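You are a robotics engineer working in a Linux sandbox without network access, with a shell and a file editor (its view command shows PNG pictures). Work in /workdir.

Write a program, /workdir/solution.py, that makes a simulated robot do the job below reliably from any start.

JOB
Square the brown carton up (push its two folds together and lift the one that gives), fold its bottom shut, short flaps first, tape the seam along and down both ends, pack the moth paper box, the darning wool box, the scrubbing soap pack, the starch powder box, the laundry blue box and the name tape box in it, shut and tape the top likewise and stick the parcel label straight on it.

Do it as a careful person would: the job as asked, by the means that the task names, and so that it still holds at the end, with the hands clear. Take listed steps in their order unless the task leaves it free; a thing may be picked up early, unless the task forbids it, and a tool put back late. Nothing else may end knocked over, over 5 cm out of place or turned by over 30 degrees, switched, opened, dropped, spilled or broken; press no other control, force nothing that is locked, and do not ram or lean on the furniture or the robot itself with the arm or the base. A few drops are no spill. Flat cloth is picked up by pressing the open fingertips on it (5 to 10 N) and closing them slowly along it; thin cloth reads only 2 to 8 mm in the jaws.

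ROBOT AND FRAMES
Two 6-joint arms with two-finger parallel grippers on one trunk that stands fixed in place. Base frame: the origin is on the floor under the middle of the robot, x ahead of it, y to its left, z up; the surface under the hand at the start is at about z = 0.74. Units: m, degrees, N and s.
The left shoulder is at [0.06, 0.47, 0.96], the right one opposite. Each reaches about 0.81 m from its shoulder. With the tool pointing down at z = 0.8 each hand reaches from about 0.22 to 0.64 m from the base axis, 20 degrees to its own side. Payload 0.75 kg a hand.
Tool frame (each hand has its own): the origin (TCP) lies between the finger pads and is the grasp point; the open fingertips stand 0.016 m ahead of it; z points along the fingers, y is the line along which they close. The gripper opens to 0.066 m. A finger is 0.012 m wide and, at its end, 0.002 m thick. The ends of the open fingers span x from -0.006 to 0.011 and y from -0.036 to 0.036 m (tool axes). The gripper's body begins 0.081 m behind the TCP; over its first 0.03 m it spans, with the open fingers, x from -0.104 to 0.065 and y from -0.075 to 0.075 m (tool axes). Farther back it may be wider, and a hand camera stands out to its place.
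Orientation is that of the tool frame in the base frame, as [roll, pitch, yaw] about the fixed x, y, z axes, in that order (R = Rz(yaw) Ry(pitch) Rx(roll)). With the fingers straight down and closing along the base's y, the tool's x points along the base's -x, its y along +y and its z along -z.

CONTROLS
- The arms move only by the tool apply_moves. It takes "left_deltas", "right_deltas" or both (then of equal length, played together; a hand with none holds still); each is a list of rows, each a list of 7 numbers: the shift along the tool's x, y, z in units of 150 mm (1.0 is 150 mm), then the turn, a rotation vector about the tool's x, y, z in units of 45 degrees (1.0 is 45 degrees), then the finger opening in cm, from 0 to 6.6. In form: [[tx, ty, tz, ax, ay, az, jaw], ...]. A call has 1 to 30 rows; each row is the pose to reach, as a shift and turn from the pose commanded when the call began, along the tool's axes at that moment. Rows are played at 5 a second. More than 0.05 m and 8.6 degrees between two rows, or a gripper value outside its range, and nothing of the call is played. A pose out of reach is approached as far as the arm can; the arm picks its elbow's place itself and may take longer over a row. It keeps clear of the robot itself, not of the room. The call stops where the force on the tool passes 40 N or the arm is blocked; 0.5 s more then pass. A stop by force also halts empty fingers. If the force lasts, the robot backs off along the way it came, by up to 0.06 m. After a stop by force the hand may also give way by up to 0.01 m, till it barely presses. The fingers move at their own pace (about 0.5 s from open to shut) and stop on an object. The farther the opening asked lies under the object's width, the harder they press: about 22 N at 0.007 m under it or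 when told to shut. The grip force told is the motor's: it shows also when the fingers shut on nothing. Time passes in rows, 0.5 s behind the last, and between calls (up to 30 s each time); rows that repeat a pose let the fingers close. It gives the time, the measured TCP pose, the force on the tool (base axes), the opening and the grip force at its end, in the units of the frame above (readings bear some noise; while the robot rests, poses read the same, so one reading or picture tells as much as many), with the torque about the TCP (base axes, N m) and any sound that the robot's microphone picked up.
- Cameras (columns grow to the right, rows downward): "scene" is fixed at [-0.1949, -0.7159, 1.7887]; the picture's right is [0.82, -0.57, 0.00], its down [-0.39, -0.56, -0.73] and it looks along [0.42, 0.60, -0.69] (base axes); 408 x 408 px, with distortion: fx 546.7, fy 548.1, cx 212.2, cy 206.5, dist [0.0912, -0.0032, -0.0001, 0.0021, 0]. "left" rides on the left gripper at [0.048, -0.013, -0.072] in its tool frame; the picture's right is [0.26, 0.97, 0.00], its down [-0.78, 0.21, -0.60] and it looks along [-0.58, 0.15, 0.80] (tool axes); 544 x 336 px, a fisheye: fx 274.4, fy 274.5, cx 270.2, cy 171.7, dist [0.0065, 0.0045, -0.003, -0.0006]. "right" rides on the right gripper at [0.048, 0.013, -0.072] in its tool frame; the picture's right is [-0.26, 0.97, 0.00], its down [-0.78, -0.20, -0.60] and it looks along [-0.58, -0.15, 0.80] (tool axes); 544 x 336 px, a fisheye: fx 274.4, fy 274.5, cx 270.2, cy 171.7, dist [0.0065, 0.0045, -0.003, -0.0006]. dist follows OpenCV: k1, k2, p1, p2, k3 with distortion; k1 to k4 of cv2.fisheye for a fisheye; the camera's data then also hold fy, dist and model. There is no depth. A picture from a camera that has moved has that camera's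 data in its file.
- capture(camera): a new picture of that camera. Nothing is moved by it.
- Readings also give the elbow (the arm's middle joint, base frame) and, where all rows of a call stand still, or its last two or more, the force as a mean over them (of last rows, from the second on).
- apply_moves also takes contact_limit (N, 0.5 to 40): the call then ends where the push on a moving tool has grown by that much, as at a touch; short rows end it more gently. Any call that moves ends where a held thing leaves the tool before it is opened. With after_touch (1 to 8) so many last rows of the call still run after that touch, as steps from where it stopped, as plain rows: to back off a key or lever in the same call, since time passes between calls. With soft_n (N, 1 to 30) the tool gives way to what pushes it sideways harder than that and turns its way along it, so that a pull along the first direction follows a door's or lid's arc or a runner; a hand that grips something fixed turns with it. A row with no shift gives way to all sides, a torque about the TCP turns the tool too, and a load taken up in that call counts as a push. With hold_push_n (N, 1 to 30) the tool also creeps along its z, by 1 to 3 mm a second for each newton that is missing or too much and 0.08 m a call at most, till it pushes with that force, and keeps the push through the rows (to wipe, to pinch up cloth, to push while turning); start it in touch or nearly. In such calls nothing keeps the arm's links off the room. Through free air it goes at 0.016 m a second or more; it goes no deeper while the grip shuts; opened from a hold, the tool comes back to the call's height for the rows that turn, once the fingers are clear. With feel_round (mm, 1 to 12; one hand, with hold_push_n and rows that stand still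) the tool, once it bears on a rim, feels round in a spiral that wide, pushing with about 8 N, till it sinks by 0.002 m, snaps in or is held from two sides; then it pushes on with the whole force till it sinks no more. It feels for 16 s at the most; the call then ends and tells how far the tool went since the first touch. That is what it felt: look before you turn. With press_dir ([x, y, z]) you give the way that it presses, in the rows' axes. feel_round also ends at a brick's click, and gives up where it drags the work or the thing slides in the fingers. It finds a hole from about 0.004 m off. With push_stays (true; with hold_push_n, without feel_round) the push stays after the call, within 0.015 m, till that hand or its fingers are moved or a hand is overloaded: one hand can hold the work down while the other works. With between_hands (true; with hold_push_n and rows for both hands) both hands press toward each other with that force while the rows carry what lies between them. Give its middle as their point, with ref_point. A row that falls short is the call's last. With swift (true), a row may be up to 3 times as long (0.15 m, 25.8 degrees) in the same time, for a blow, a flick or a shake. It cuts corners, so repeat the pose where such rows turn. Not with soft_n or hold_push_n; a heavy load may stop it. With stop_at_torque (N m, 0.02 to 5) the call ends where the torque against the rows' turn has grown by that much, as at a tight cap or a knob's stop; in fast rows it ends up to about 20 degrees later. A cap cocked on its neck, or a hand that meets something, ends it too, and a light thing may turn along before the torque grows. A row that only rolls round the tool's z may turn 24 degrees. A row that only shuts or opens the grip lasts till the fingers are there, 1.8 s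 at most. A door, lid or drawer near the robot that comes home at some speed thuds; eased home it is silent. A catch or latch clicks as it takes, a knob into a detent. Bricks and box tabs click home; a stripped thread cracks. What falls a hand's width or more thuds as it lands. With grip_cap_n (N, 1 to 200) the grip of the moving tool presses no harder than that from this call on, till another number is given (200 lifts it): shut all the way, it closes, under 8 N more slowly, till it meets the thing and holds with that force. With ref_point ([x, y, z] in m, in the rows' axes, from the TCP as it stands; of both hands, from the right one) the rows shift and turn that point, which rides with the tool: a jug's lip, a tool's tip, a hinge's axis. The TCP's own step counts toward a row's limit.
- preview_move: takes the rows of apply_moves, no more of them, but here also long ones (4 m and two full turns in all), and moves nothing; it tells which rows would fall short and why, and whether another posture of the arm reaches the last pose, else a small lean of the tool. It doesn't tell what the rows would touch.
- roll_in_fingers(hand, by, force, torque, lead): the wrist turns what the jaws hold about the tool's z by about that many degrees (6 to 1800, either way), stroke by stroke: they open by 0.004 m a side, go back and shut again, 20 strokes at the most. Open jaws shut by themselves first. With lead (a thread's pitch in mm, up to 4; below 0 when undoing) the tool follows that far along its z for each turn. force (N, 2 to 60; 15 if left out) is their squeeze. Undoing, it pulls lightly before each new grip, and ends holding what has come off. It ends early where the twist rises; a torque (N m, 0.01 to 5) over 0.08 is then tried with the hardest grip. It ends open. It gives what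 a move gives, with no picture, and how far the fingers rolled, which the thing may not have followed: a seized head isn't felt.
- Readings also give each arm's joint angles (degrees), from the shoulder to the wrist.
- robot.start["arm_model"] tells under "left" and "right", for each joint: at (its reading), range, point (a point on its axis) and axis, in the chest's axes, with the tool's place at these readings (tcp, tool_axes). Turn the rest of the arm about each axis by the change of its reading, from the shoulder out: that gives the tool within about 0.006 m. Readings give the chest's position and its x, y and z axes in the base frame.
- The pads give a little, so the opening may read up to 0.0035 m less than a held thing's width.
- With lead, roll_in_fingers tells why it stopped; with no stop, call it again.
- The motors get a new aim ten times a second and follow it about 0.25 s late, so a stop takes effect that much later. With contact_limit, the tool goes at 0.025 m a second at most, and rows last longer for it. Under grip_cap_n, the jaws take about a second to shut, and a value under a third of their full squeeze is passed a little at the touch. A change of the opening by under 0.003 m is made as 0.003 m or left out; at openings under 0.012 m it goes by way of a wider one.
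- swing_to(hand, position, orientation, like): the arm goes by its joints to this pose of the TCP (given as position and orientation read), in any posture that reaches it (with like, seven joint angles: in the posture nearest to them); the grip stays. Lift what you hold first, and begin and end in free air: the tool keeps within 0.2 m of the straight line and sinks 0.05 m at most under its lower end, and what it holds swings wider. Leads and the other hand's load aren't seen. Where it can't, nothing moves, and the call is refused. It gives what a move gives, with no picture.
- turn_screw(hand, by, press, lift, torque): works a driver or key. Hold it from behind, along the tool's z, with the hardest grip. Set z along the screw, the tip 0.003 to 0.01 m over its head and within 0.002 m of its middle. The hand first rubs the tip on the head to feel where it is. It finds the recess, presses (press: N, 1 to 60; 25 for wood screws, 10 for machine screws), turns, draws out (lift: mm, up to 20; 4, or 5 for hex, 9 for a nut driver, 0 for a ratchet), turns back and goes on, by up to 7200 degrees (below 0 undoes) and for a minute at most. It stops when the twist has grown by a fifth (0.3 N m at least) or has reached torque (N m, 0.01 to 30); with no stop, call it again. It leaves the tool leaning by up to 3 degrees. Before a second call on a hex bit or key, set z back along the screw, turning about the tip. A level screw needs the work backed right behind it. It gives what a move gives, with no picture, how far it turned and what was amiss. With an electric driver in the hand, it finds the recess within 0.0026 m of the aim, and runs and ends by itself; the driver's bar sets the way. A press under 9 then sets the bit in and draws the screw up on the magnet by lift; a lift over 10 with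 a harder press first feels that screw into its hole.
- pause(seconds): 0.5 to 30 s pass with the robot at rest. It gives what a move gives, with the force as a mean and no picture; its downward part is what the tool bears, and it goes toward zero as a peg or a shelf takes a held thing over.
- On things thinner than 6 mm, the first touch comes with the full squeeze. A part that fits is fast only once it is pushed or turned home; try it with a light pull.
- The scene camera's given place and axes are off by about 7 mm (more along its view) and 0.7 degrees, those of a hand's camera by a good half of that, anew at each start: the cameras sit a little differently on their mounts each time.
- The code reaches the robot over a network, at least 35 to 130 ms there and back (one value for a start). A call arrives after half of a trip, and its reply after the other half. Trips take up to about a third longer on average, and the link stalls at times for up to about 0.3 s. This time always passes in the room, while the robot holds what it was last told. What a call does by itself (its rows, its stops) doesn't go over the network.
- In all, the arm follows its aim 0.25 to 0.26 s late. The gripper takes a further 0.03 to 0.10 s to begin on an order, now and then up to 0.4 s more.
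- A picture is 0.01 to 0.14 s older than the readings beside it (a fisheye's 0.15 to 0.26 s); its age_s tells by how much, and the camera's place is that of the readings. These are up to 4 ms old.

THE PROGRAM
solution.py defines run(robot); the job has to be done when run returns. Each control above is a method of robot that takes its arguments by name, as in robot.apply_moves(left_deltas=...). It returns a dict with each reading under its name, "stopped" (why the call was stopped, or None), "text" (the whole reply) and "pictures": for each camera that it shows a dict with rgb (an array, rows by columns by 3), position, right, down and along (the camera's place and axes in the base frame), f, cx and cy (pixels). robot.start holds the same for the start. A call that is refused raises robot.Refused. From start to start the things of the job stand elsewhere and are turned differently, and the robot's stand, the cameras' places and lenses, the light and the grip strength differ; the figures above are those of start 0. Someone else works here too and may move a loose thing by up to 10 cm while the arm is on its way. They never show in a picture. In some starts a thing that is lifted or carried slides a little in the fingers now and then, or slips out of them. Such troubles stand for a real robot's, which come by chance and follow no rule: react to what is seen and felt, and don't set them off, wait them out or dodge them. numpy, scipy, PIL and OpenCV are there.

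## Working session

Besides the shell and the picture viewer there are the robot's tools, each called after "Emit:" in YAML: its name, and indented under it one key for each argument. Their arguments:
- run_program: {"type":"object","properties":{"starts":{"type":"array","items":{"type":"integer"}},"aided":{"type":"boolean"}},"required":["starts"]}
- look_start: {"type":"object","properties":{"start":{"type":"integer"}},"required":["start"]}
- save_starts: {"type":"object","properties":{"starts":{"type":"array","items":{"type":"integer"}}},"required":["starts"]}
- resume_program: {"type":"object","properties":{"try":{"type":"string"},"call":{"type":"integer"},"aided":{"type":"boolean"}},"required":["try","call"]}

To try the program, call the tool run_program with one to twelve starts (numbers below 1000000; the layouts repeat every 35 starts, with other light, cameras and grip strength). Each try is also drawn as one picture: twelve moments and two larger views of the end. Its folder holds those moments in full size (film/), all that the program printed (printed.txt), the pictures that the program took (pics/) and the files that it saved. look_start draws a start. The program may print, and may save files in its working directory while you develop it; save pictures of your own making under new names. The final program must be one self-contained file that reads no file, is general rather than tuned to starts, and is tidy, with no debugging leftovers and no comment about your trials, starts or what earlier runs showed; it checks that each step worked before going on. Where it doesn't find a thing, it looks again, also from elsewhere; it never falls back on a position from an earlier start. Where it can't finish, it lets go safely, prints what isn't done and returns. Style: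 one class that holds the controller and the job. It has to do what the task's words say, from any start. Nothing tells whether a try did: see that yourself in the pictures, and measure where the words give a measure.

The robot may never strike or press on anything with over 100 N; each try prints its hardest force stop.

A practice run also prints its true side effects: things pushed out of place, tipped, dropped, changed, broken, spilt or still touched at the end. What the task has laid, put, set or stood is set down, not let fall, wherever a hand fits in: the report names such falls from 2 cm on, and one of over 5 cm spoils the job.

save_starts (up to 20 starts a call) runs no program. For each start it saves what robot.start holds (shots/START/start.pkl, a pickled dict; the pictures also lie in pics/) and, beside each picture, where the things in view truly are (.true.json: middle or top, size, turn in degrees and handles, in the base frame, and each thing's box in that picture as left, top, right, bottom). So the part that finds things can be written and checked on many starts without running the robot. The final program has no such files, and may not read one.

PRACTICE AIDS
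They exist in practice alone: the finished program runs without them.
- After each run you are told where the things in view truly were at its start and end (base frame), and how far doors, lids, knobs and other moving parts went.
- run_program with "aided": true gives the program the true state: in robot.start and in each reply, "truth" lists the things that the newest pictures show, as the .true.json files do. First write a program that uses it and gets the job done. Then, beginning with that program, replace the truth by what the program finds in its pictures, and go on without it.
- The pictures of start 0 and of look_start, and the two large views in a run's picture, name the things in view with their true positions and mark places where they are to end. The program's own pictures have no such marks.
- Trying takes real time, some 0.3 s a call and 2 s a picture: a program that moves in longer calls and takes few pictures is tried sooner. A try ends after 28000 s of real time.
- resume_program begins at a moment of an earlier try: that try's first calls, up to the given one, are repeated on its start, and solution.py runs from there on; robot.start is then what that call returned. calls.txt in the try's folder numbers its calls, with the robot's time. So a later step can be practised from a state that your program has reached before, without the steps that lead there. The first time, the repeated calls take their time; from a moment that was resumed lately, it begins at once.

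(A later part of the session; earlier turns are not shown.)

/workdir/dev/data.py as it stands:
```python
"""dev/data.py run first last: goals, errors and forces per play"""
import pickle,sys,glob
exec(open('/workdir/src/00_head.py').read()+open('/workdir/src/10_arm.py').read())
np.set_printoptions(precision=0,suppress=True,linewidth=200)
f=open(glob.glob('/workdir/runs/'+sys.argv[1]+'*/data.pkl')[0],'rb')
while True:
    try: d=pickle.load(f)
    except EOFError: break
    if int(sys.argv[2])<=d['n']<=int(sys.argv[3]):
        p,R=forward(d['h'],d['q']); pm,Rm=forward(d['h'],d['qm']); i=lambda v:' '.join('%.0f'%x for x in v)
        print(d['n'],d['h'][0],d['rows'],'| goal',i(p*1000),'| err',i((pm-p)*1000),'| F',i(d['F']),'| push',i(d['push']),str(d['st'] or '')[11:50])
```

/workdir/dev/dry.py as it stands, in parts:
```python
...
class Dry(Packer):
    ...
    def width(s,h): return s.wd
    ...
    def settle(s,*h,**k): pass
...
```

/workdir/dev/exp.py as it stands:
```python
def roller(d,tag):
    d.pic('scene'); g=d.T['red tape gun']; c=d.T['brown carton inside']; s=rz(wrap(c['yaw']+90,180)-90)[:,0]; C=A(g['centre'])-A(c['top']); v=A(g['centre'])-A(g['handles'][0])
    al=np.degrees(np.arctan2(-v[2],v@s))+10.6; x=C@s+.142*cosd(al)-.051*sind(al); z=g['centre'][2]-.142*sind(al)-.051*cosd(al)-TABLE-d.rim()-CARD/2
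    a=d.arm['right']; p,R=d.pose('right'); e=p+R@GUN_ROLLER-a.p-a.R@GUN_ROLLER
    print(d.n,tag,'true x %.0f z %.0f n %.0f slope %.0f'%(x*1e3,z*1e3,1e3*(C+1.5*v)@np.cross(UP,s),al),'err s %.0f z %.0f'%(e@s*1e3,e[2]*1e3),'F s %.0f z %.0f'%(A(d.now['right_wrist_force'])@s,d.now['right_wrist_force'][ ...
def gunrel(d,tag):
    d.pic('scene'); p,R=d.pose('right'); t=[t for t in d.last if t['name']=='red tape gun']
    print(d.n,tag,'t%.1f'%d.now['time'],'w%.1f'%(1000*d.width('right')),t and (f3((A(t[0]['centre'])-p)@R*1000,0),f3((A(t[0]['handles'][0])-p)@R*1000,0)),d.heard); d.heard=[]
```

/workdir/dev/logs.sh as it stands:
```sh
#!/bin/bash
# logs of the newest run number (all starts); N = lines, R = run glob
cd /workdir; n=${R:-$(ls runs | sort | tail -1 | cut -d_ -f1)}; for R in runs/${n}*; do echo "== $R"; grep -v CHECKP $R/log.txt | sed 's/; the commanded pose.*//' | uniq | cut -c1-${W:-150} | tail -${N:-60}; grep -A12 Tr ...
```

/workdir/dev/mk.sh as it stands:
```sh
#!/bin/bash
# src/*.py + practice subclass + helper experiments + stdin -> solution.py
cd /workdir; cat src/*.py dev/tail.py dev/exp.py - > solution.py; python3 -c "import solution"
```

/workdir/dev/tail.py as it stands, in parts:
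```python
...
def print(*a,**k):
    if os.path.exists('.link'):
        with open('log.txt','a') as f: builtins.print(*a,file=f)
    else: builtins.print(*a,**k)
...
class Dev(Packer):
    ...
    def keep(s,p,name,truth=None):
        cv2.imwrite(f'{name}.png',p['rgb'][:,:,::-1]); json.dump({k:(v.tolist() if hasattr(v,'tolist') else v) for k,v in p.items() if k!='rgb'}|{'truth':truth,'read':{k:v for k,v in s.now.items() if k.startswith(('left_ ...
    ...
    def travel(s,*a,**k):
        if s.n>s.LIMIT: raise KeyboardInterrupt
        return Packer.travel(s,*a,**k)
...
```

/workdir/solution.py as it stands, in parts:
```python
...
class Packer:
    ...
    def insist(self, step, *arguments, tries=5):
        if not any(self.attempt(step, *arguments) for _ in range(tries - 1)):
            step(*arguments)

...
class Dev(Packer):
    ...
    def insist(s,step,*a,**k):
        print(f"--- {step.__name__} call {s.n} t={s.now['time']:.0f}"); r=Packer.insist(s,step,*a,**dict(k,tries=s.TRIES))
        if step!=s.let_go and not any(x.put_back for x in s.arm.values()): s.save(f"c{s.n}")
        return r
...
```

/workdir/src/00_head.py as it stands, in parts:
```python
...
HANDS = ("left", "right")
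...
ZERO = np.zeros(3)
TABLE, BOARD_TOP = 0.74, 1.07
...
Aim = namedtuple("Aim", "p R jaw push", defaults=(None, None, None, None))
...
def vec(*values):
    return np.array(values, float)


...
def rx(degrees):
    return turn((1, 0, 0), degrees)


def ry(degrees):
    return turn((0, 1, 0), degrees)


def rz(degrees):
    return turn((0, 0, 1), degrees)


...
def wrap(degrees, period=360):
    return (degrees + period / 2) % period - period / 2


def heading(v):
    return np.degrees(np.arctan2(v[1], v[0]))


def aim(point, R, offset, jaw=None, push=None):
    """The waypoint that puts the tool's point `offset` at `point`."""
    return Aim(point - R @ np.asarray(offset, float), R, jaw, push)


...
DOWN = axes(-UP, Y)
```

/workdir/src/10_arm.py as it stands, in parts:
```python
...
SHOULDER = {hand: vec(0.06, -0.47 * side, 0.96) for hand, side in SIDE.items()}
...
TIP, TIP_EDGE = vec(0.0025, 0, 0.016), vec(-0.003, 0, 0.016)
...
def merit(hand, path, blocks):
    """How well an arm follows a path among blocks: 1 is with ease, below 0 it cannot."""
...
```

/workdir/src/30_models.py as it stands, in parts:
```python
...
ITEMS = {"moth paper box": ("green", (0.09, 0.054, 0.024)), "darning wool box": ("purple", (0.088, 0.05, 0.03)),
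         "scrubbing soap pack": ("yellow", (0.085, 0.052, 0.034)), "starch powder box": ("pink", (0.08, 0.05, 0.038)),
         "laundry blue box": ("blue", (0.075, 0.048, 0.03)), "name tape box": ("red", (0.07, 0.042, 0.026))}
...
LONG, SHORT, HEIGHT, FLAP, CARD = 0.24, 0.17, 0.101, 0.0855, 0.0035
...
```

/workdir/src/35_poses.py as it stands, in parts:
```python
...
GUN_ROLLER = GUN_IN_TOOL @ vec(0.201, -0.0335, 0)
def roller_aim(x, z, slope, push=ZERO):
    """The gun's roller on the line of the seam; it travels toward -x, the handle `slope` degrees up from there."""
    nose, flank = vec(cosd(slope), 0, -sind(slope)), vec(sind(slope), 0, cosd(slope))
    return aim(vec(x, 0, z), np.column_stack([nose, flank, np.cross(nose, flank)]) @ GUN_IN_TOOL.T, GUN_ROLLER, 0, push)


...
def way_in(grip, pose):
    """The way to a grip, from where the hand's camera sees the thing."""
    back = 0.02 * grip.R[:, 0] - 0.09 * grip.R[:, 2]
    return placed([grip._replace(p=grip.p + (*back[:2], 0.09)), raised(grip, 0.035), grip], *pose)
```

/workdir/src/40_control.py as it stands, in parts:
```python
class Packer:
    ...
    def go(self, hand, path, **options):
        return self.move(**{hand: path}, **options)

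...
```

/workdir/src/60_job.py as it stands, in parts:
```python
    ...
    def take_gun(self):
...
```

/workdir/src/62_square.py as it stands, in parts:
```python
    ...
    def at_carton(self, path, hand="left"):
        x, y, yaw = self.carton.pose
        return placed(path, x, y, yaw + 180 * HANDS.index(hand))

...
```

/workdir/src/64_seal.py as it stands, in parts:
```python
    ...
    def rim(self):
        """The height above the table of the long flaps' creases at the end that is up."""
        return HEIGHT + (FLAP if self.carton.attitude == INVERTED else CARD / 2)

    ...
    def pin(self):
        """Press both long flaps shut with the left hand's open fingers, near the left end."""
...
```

```bash
cd /workdir; cat > tmp/a.py <<'E'
import sys; sys.argv=['x']; __name__='m'
exec(open('/workdir/dev/dry.py').read())
def grip2(block,lean,offset,flip,tilt,skew,roll):
    depth=min(.02,block.top-TABLE-.009)
    point=aim(vec(offset,0,block.top-TABLE-depth),rz(skew)@rx(tilt)@ry(-lean)@DOWN@rz(roll),TIP)
    return Aim(rz(flip)@point.p,rz(flip)@point.R,min(6.6,100*block.size[1]+2.2))
for n,k in ((1,'name'),(6,'name'),(8,'moth'),(14,'name'),(15,'moth'),(25,'moth'),(29,'moth'),(30,'star'),(32,'name'),(33,'darn'),(34,'name')):
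    d=Dry(n); name=[x for x in ITEMS if x.startswith(k)][0]; b=d.blocks[name]; blocks=[d.blocks[x] for x in('table','board','carton','stand')]
    o=[]
    for label,tilts,skews in (('plain',(0,),(0,)),('skew12',(0,),(-12,12)),('tilt10',(-10,10),(0,)),('both',(-10,10),(-12,12)),('skew25',(0,),(-25,25))):
        best=max((merit(h,way_in(grip2(b,lean,off,flip,t,s,roll),b.pose),blocks),h[0],lean,t,s,roll) for h in HANDS if np.linalg.norm(b.centre-SHOULDER[h])<.8 for lean in range(0,66,8) for off in (-.022,) for flip in (0,180) for t in tilts for s in skews for roll in (0,180))
        o.append(label+' %.1f %s%d r%d'%(best[0],best[1],best[2],best[5]))
    D={h:np.linalg.norm((b.centre-SHOULDER[h])[:2]) for h in HANDS}; h=min(D,key=D.get)
    print(n,k,f"{D[h]*1000:.0f} a{wrap(b.yaw-heading(b.centre-SHOULDER[h]),180):.0f}",*o,sep=' | ')
E
python3 tmp/a.py
```

```text
1 | name | 630 a-67 | plain -0.0 l24 r0 | skew12 -0.2 l56 r0 | tilt10 -0.1 l0 r180 | both -0.0 l40 r180 | skew25 -0.0 l56 r0
6 | name | 649 a-82 | plain -1.0 l64 r180 | skew12 -1.0 l64 r180 | tilt10 -1.0 l64 r180 | both 0.2 l16 r180 | skew25 0.1 l40 r180
8 | moth | 682 a90 | plain -1.0 l64 r180 | skew12 -1.0 l64 r180 | tilt10 -1.0 l64 r180 | both -1.0 l64 r180 | skew25 -1.0 l64 r180
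14 | name | 655 a71 | plain 0.6 l48 r0 | skew12 0.7 l40 r180 | tilt10 0.1 r24 r180 | both 0.2 r16 r180 | skew25 0.7 r40 r0
15 | moth | 692 a76 | plain -1.0 l64 r180 | skew12 -1.0 l64 r180 | tilt10 -1.0 l64 r180 | both -1.0 l64 r180 | skew25 -1.0 l64 r180
25 | moth | 645 a-90 | plain -1.0 l64 r180 | skew12 -1.0 l64 r180 | tilt10 -1.0 l64 r180 | both -0.3 l24 r0 | skew25 -1.0 l64 r180
29 | moth | 667 a69 | plain -1.0 l64 r180 | skew12 -0.5 l48 r0 | tilt10 -0.4 l32 r0 | both 0.1 l24 r0 | skew25 0.6 l48 r0
30 | star | 669 a81 | plain -1.0 l64 r180 | skew12 -1.0 l64 r180 | tilt10 -1.0 l64 r180 | both -1.0 l64 r180 | skew25 -0.5 l48 r180
32 | name | 688 a-44 | plain 0.3 l48 r0 | skew12 0.7 l40 r0 | tilt10 0.1 l24 r180 | both 0.1 l24 r0 | skew25 0.8 l32 r180
33 | darn | 662 a-57 | plain 0.0 l40 r180 | skew12 0.8 l40 r180 | tilt10 0.3 l16 r0 | both 0.3 l16 r180 | skew25 0.9 l32 r180
34 | name | 705 a-85 | plain -1.0 r64 r180 | skew12 -1.0 r64 r180 | tilt10 -1.0 r64 r180 | both -1.0 r64 r180 | skew25 -1.0 r64 r180
```

```bash
cd /workdir; dev/mk.sh <<'E'
def trial(robot):
    d=Dev(robot,'082_start22/c255'); d.n=255
    d.pin(); d.take=lambda name,hand,grip,width,force,t=d.take: t(name,hand,grip,width,force); w=d.withdraw; d.withdraw=lambda h: None
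    d.take_gun()
    def at(x, z, slope=105, yaw=0, push=ZERO):
        a=roller_aim(x, d.rim() + CARD / 2 + z, slope, push); r=a.p+a.R@GUN_ROLLER
        return d.at_carton(aim(r,rz(yaw)@a.R,GUN_ROLLER,0,push))
    d.travel(right=[at(0.17, 0.06), at(0.15, -0.048)])
    for slope,yaw,x,F in ((105,0,.126,6),(105,-6,.126,6),(105,6,.126,6),(105,-12,.126,6),(112,0,.126,6),(120,0,.126,6),(112,0,.132,3),(112,-6,.132,3)):
        d.go('right',at(.145,-.04,slope,yaw)); d.settle('right')
        d.go('right',at(x,-.04,slope,yaw,-F*X),step=.006); roller(d,f'{slope} {yaw} {x} {F}'); g=d.T['red tape gun']; print('     ',g['yaw'],g['tilt'],g['foot_top_z']); d.keep(d.reply['pictures']['scene'],f's{d.n}')
        if d.width('right')<.01: break
E
```

```text
(no output)
```

Emit:
resume_program:
  try: "082_start22"
  call: 255
  aided: true

```text
start 22: the program ran to its end; ended at 699 s after 50 calls; force stops 0; side effects: post carton back bottom is still touched; post carton front bottom is still touched; post gun is still touched; picture: runs/091_start22/film.png
truly, at the start (base frame, m): brown carton middle [0.393, 0.11, 0.742], turned -84.0 degrees; moth paper box middle [0.629, 0.399, 0.752], turned -114.0 degrees; brown carton inside top [0.349, 0.106, 0.828], turned -84.0 degrees; darning wool box middle [0.343, 0.349, 0.755], turned 153.0 degrees; scrubbing soap pack middle [0.455, 0.317, 0.757], turned 58.0 degrees; starch powder box middle [0.459, 0.475, 0.759], turned -84.0 degrees; laundry blue box middle [0.596, 0.5, 0.755], turned -176.0 degrees; name tape box middle [0.641, 0.158, 0.753], turned -128.0 degrees; parcel label middle [0.501, -0.456, 0.815], turned -89.0 degrees; brown carton back bottom flap middle [0.318, -0.068, 0.752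], turned to 0.0 degrees (shut 90.0, open 0.0); brown carton front bottom flap middle [0.3, 0.101, 0.742], turned to 0.0 degrees (shut 90.0, open 0.0); brown carton left bottom flap middle [0.3, 0.136, 0.749], turned to 0.0 degrees (shut 90.0, open 0.0); brown carton back wall middle [0.411, -0.059, 0.752], turned to 178.0 degrees (shut 90.0, open 0.0); brown carton left wall middle [0.39, 0.145, 0.749], turned to 2.0 degrees (shut 90.0, open 0.0); brown carton back top flap middle [0.504, -0.049, 0.752], turned to 0.0 degrees (shut 90.0, open 0.0); brown carton front top flap middle [0.487, 0.12, 0.742], turned to 0.0 degrees (shut 90.0, open 0.0)
truly, at the end (base frame, m): brown carton middle [0.292, 0.013, 0.876], turned -83.0 degrees; moth paper box middle [0.629, 0.399, 0.752], turned -114.0 degrees; brown carton inside top [0.378, 0.023, 0.921], turned -83.0 degrees; darning wool box middle [0.329, 0.421, 0.755], turned -160.0 degrees; scrubbing soap pack middle [0.455, 0.317, 0.757], turned 58.0 degrees; starch powder box middle [0.459, 0.475, 0.759], turned -84.0 degrees; laundry blue box middle [0.596, 0.5, 0.755], turned -176.0 degrees; name tape box middle [0.359, 0.542, 0.753], turned 164.0 degrees; parcel label middle [0.501, -0.456, 0.815], turned -89.0 degrees; brown carton left bottom flap middle [0.367, 0.098, 0.923], turned to 90.9 degrees (shut 90.0, open 0.0); brown carton left wall middle [0.364, 0.141, 0.876], turned to 87.7 degrees (shut 90.0, open 0.0); brown carton front bottom flap middle [0.334, 0.018, 0.927], turned to 90.3 degrees (shut 90.0, open 0.0); red tape gun middle [0.393, -0.209, 0.994], turned 85.0 degrees; brown carton back bottom flap middle [0.422, 0.021, 0.927], turned to 90.3 degrees (shut 90.0, open 0.0); brown carton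 back wall middle [0.465, 0.026, 0.876], turned to 92.3 degrees (shut 90.0, open 0.0); brown carton right bottom flap middle [0.389, -0.058, 0.922], turned to 92.0 degrees (shut 90.0, open 0.0)
truly, parts that move: brown carton back bottom flap turns from 90 (shut) to 0 (open) degrees: 0 at the start, 0 to 90.3 on the way, 90.3 at the end; brown carton front bottom flap turns from 90 (shut) to 0 (open) degrees: 0 at the start, 0 to 90.3 on the way, 90.3 at the end; brown carton left bottom flap turns from 90 (shut) to 0 (open) degrees: 0 at the start, 0 to 90.9 on the way, 90.9 at the end; brown carton back wall turns from 90 (shut) to 0 (open) degrees: 178 at the start, 92.3 to 178 on the way, 92.3 at the end; brown carton left wall turns from 90 (shut) to 0 (open) degrees: 2 at the start, 2 to 87.7 on the way, 87.7 at the end; brown carton back top flap turns from 90 (shut) to 0 (open) degrees: 0 at the start, 0 to 0 on the way, 0 at the end; brown carton front top flap turns from 90 (shut) to 0 (open) degrees: 0 at the start, 0 to 0 on the way, 0 at the end; brown carton right bottom flap turns from 90 (shut) to 0 (open) degrees: 92 at the start, 92 to 92 on the way, 92 at the end
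```

```bash
cd /workdir; N=50 dev/logs.sh | grep -v "  see\|>>"; python3 - <<'E'
import cv2,glob,numpy as np
fs=sorted(glob.glob('/workdir/runs/091*/s*.png')); im=cv2.imread(fs[0]); cv2.imwrite('/workdir/tmp/m.png',cv2.resize(im,None,fx=2,fy=2,interpolation=cv2.INTER_CUBIC))
E
```

```text
== runs/091_start22
276 105 0 0.126 6 true x 138 z -53 n -6 slope 102 err s 3 z -4 F s 7 z -5 w 21.9 ['rip'] [0.378 0.023]
      102.0 89 [0.841, 1.167]
281 105 -6 0.126 6 true x 137 z -51 n -15 slope 102 err s 3 z -2 F s 7 z -6 w 21.9 [] [0.378 0.023]
      95.0 89 [0.843, 1.169]
286 105 6 0.126 6 true x 140 z -52 n 3 slope 101 err s 4 z -3 F s 6 z -5 w 21.9 [] [0.378 0.023]
      108.0 89 [0.842, 1.168]
290 105 -12 0.126 6 true x 137 z -53 n -21 slope 101 err s 3 z -2 F s 8 z -4 w 22.1 [] [0.378 0.023]
      86.0 90 [0.843, 1.167]
293 112 0 0.126 6 true x 139 z -57 n -3 slope 108 err s 2 z -3 F s 8 z -5 w 22.1 [] [0.378 0.023]
      96.0 90 [0.826, 1.156]
298 120 0 0.126 6 true x 139 z -61 n 1 slope 115 err s 2 z -6 F s 7 z -5 w 22.1 [] [0.378 0.023]
      94.0 91 [0.808, 1.14]
302 112 0 0.132 3 true x 138 z -54 n 1 slope 109 err s -3 z -1 F s 4 z -6 w 22.1 [] [0.378 0.023]
      92.0 91 [0.826, 1.158]
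305 112 -6 0.132 3 true x 138 z -52 n -8 slope 109 err s -3 z 1 F s 3 z -5 w 22.1 [] [0.378 0.023]
      85.0 92 [0.828, 1.16]
```

View /workdir/tmp/m.png

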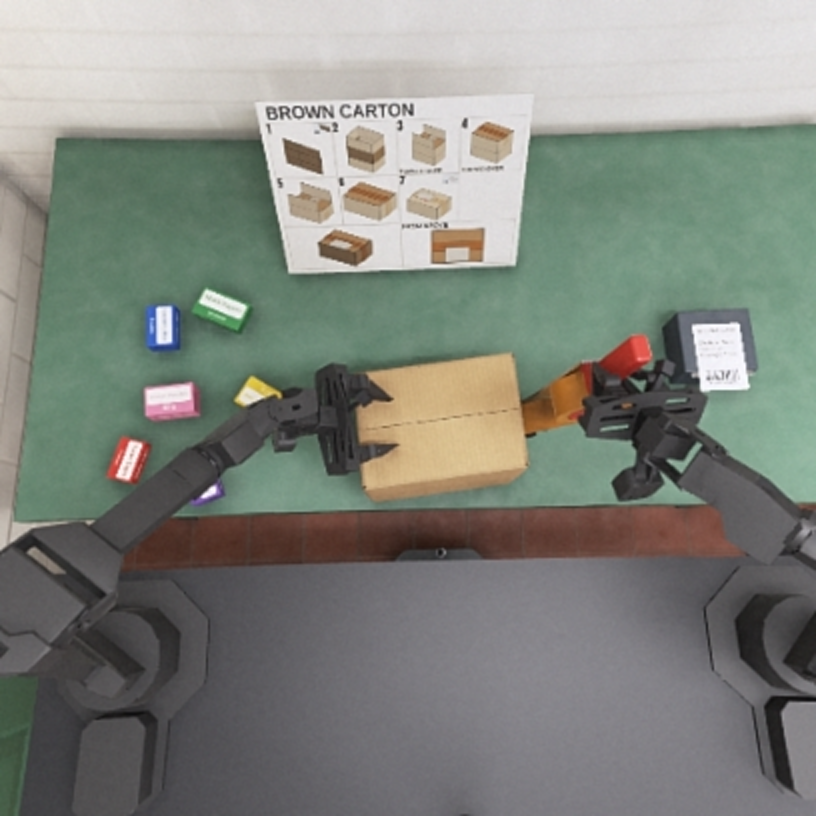

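```bash
cd /workdir; dev/mk.sh <<'E'
def trial(robot):
    d=Dev(robot,'082_start22/c255'); d.n=255
    d.pin(); d.withdraw=lambda h: None
    d.take_gun()
    def at(x, z, slope=105, yaw=0, push=ZERO):
        a=roller_aim(x, d.rim() + CARD / 2 + z, slope, push); r=a.p+a.R@GUN_ROLLER
        return d.at_carton(aim(r,rz(yaw)@a.R,GUN_ROLLER,0,push))
    d.travel(right=[at(0.17, 0.06), at(0.15, -0.048)])
    for yaws,x,F in (((8,8),.126,6),((-4,-4),.126,6),((4,4),.126,6),((-14,-14),.126,6),((8,2,14,2,14,2,8),.126,6),((-4,-4),.134,2),((0,0),.134,2)):
        d.go('right',at(.145,-.07,105,yaws[0])); d.settle('right')
        d.go('right',at(x,-.07,105,yaws[0],-F*X),step=.006); h=d.heard; d.heard=[]
        d.go('right',[at(x,z,105,y,-F*X) for z,y in zip(np.linspace(-.07,0,len(yaws)),yaws)][1:],step=.005); roller(d,f'{yaws} {x} {F} {h}')
        d.go('right',at(.25,0.0)); print('   away',d.heard); d.heard=[]
        if d.width('right')<.01: break
E
```

```text
(no output)
```

Emit:
resume_program:
  try: "082_start22"
  call: 255
  aided: true

```text
start 22: the program ran to its end; ended at 661 s after 15 calls; force stops 0; side effects: post carton back bottom is still touched; post carton front bottom is still touched; picture: runs/092_start22/film.png
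truly, at the start (base frame, m): brown carton middle [0.393, 0.11, 0.742], turned -84.0 degrees; moth paper box middle [0.629, 0.399, 0.752], turned -114.0 degrees; brown carton inside top [0.349, 0.106, 0.828], turned -84.0 degrees; darning wool box middle [0.343, 0.349, 0.755], turned 153.0 degrees; scrubbing soap pack middle [0.455, 0.317, 0.757], turned 58.0 degrees; starch powder box middle [0.459, 0.475, 0.759], turned -84.0 degrees; laundry blue box middle [0.596, 0.5, 0.755], turned -176.0 degrees; name tape box middle [0.641, 0.158, 0.753], turned -128.0 degrees; parcel label middle [0.501, -0.456, 0.815], turned -89.0 degrees; brown carton back bottom flap middle [0.318, -0.068, 0.752], turned to 0.0 degrees (shut 90.0, open 0.0); brown carton front bottom flap middle [0.3, 0.101, 0.742], turned to 0.0 degrees (shut 90.0, open 0.0); brown carton left bottom flap middle [0.3, 0.136, 0.749], turned to 0.0 degrees (shut 90.0, open 0.0); brown carton back wall middle [0.411, -0.059, 0.752], turned to 178.0 degrees (shut 90.0, open 0.0); brown carton left wall middle [0.39, 0.145, 0.749], turned to 2.0 degrees (shut 90.0, open 0.0); brown carton back top flap middle [0.504, -0.049, 0.752], turned to 0.0 degrees (shut 90.0, open 0.0); brown carton front top flap middle [0.487, 0.12, 0.742], turned to 0.0 degrees (shut 90.0, open 0.0)
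truly, at the end (base frame, m): brown carton middle [0.291, 0.012, 0.876], turned -83.0 degrees; moth paper box middle [0.629, 0.399, 0.752], turned -114.0 degrees; brown carton inside top [0.377, 0.023, 0.921], turned -83.0 degrees; darning wool box middle [0.329, 0.421, 0.755], turned -160.0 degrees; scrubbing soap pack middle [0.455, 0.317, 0.757], turned 58.0 degrees; starch powder box middle [0.459, 0.475, 0.759], turned -84.0 degrees; laundry blue box middle [0.596, 0.5, 0.755], turned -176.0 degrees; name tape box middle [0.359, 0.542, 0.753], turned 164.0 degrees; parcel label middle [0.501, -0.456, 0.815], turned -89.0 degrees; brown carton left bottom flap middle [0.367, 0.097, 0.922], turned to 90.9 degrees (shut 90.0, open 0.0); brown carton left wall middle [0.363, 0.14, 0.876], turned to 87.7 degrees (shut 90.0, open 0.0); red tape gun middle [0.501, -0.646, 0.769], turned 1.0 degrees; brown carton front bottom flap middle [0.334, 0.018, 0.927], turned to 90.3 degrees (shut 90.0, open 0.0); brown carton back bottom flap middle [0.421, 0.021, 0.927], turned to 90.3 degrees (shut 90.0, open 0.0); brown carton back wall middle [0.464, 0.026, 0.876], turned to 92.3 degrees (shut 90.0, open 0.0); brown carton right bottom flap middle [0.388, -0.059, 0.922], turned to 92.0 degrees (shut 90.0, open 0.0)
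truly, parts that move: brown carton back bottom flap turns from 90 (shut) to 0 (open) degrees: 0 at the start, 0 to 90.3 on the way, 90.3 at the end; brown carton front bottom flap turns from 90 (shut) to 0 (open) degrees: 0 at the start, 0 to 90.3 on the way, 90.3 at the end; brown carton left bottom flap turns from 90 (shut) to 0 (open) degrees: 0 at the start, 0 to 90.9 on the way, 90.9 at the end; brown carton back wall turns from 90 (shut) to 0 (open) degrees: 178 at the start, 92.2 to 178 on the way, 92.3 at the end; brown carton left wall turns from 90 (shut) to 0 (open) degrees: 2 at the start, 2 to 87.8 on the way, 87.7 at the end; brown carton back top flap turns from 90 (shut) to 0 (open) degrees: 0 at the start, 0 to 0 on the way, 0 at the end; brown carton front top flap turns from 90 (shut) to 0 (open) degrees: 0 at the start, 0 to 0 on the way, 0 at the end; brown carton right bottom flap turns from 90 (shut) to 0 (open) degrees: 92 at the start, 92 to 92 on the way, 92 at the end
```

```bash
cd /workdir; W=200 N=50 dev/logs.sh | grep -v "  see\|>>"
```

```text
== runs/092_start22
CRASH Traceback (most recent call last):
  File "solution.py", line 1986, in run
    try: trial(robot)
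  File "solution.py", line 1999, in trial
    d.take_gun()
  File "solution.py", line 1207, in take_gun
    self.check_hold("right", GUN)
  File "solution.py", line 1168, in check_hold
    raise Failed(f"the {name} slipped out")
<run_path>.Failed: the tape gun slipped out
```

```bash
cd /workdir; python3 dev/data.py 092 262 270; cat runs/092_start22/log.txt | head -4 | cut -c1-150; python3 - <<'E'
s=open('/workdir/solution.py').read()
s=s.replace("    d.take_gun()\n    def at","    d.insist(d.take_gun); d.pin()\n    def at").replace("d.pin(); d.withdraw=lambda h: None","pass")
open('/workdir/solution.py','w').write(s)
E
```

```text
262 r 2 | goal 455 -649 801 | err -2 3 0 | F -2 2 1 | push 0 0 0 
263 r 2 | goal 455 -649 801 | err 1 0 -1 | F -1 1 1 | push 0 0 0 
264 r 2 | goal 455 -649 801 | err 0 -1 -1 | F -1 2 0 | push 0 0 0 
265 r 7 | goal 455 -649 766 | err -4 0 -2 | F 0 -0 1 | push 0 0 0 
266 r 2 | goal 455 -649 766 | err -1 1 -1 | F -2 1 1 | push 0 0 0 
267 r 2 | goal 455 -649 766 | err 3 -1 1 | F -0 1 -1 | push 0 0 0 
268 r 8 | goal 455 -649 766 | err 3 -1 2 | F -0 -1 0 | push 0 0 0 
270 l 1 | goal 367 100 938 | err 2 -1 4 | F 3 -4 26 | push 0 0 -22 
270 r 9 | goal 459 -651 823 | err 0 -0 0 | F -2 2 0 | push 0 0 0 row 9 (right hand): the held thing left
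  see 261 tape gun ok [0.510 -0.632] -1 err [-7 -3] -1 
  >> 269 stopped in row 9 (right hand): the held thing left the tool; the commanded pose is now the measured one
CRASH Traceback (most recent call last):
  File "solution.py", line 1986, in run
```

Emit:
resume_program:
  try: "082_start22"
  call: 255
  aided: true

```text
start 22: the program ran to its end; ended at 711 s after 43 calls; force stops 0; side effects: post carton back bottom is still touched; post carton front bottom is still touched; picture: runs/093_start22/film.png
truly, at the start (base frame, m): brown carton middle [0.393, 0.11, 0.742], turned -84.0 degrees; moth paper box middle [0.629, 0.399, 0.752], turned -114.0 degrees; brown carton inside top [0.349, 0.106, 0.828], turned -84.0 degrees; darning wool box middle [0.343, 0.349, 0.755], turned 153.0 degrees; scrubbing soap pack middle [0.455, 0.317, 0.757], turned 58.0 degrees; starch powder box middle [0.459, 0.475, 0.759], turned -84.0 degrees; laundry blue box middle [0.596, 0.5, 0.755], turned -176.0 degrees; name tape box middle [0.641, 0.158, 0.753], turned -128.0 degrees; parcel label middle [0.501, -0.456, 0.815], turned -89.0 degrees; brown carton back bottom flap middle [0.318, -0.068, 0.752], turned to 0.0 degrees (shut 90.0, open 0.0); brown carton front bottom flap middle [0.3, 0.101, 0.742], turned to 0.0 degrees (shut 90.0, open 0.0); brown carton left bottom flap middle [0.3, 0.136, 0.749], turned to 0.0 degrees (shut 90.0, open 0.0); brown carton back wall middle [0.411, -0.059, 0.752], turned to 178.0 degrees (shut 90.0, open 0.0); brown carton left wall middle [0.39, 0.145, 0.749], turned to 2.0 degrees (shut 90.0, open 0.0); brown carton back top flap middle [0.504, -0.049, 0.752], turned to 0.0 degrees (shut 90.0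, open 0.0); brown carton front top flap middle [0.487, 0.12, 0.742], turned to 0.0 degrees (shut 90.0, open 0.0)
truly, at the end (base frame, m): brown carton middle [0.291, 0.013, 0.876], turned -83.0 degrees; moth paper box middle [0.629, 0.399, 0.752], turned -114.0 degrees; brown carton inside top [0.377, 0.023, 0.921], turned -83.0 degrees; darning wool box middle [0.329, 0.421, 0.755], turned -160.0 degrees; scrubbing soap pack middle [0.455, 0.317, 0.757], turned 58.0 degrees; starch powder box middle [0.459, 0.475, 0.759], turned -84.0 degrees; laundry blue box middle [0.596, 0.5, 0.755], turned -176.0 degrees; name tape box middle [0.359, 0.542, 0.753], turned 164.0 degrees; parcel label middle [0.501, -0.456, 0.815], turned -89.0 degrees; brown carton left bottom flap middle [0.367, 0.098, 0.922], turned to 90.9 degrees (shut 90.0, open 0.0); brown carton left wall middle [0.363, 0.141, 0.876], turned to 87.8 degrees (shut 90.0, open 0.0); brown carton front bottom flap middle [0.334, 0.018, 0.927], turned to 90.3 degrees (shut 90.0, open 0.0); brown carton back bottom flap middle [0.421, 0.021, 0.927], turned to 90.3 degrees (shut 90.0, open 0.0); brown carton back wall middle [0.464, 0.026, 0.876], turned to 92.2 degrees (shut 90.0, open 0.0); brown carton right bottom flap middle [0.388, -0.059, 0.922], turned to 92.0 degrees (shut 90.0, open 0.0); brown carton front top flap middle [0.292, 0.013, 0.783], turned to 1.8 degrees (shut 90.0, open 0.0)
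truly, parts that move: brown carton back bottom flap turns from 90 (shut) to 0 (open) degrees: 0 at the start, 0 to 90.3 on the way, 90.3 at the end; brown carton front bottom flap turns from 90 (shut) to 0 (open) degrees: 0 at the start, 0 to 90.3 on the way, 90.3 at the end; brown carton left bottom flap turns from 90 (shut) to 0 (open) degrees: 0 at the start, 0 to 90.9 on the way, 90.9 at the end; brown carton back wall turns from 90 (shut) to 0 (open) degrees: 178 at the start, 92.2 to 178 on the way, 92.2 at the end; brown carton left wall turns from 90 (shut) to 0 (open) degrees: 2 at the start, 2 to 87.8 on the way, 87.8 at the end; brown carton back top flap turns from 90 (shut) to 0 (open) degrees: 0 at the start, 0 to 0 on the way, 0 at the end; brown carton front top flap turns from 90 (shut) to 0 (open) degrees: 0 at the start, 0 to 1.9 on the way, 1.8 at the end; brown carton right bottom flap turns from 90 (shut) to 0 (open) degrees: 92 at the start, 92 to 92 on the way, 92 at the end
```

```bash
cd /workdir; W=200 N=50 dev/logs.sh | grep -v "  see\|>>"
```

```text
== runs/093_start22
--- take_gun call 255 t=634
278 (8, 8) 0.126 6 [] true x 138 z -9 n -19 slope 100 err s -3 z -2 F s 4 z -7 w 21.9 [] [0.377 0.023]
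   away []
284 (-4, -4) 0.126 6 [] true x 137 z -10 n -33 slope 101 err s -1 z -4 F s 3 z -6 w 22.1 [] [0.377 0.023]
   away []
291 (4, 4) 0.126 6 [] true x 139 z -12 n -20 slope 101 err s -1 z -4 F s 3 z -7 w 21.9 [] [0.376 0.023]
   away []
297 (-14, -14) 0.126 6 ['thud'] true x 260 z -8 n -25 slope 103 err s -20 z -0 F s 0 z -2 w 0.0 [] [0.377 0.023]
   away []
```

```bash
cd /workdir; ls; wc -l src/*.py
```

```text
dev
pics
runs
shots
solution.py
src
start0
tmp
  112 src/00_head.py
  163 src/10_arm.py
  212 src/20_camera.py
  108 src/30_models.py
  127 src/35_poses.py
  245 src/40_control.py
  142 src/50_sight.py
  226 src/60_job.py
  196 src/62_square.py
  166 src/64_seal.py
  170 src/66_pack.py
    4 src/90_run.py
 1871 total
```

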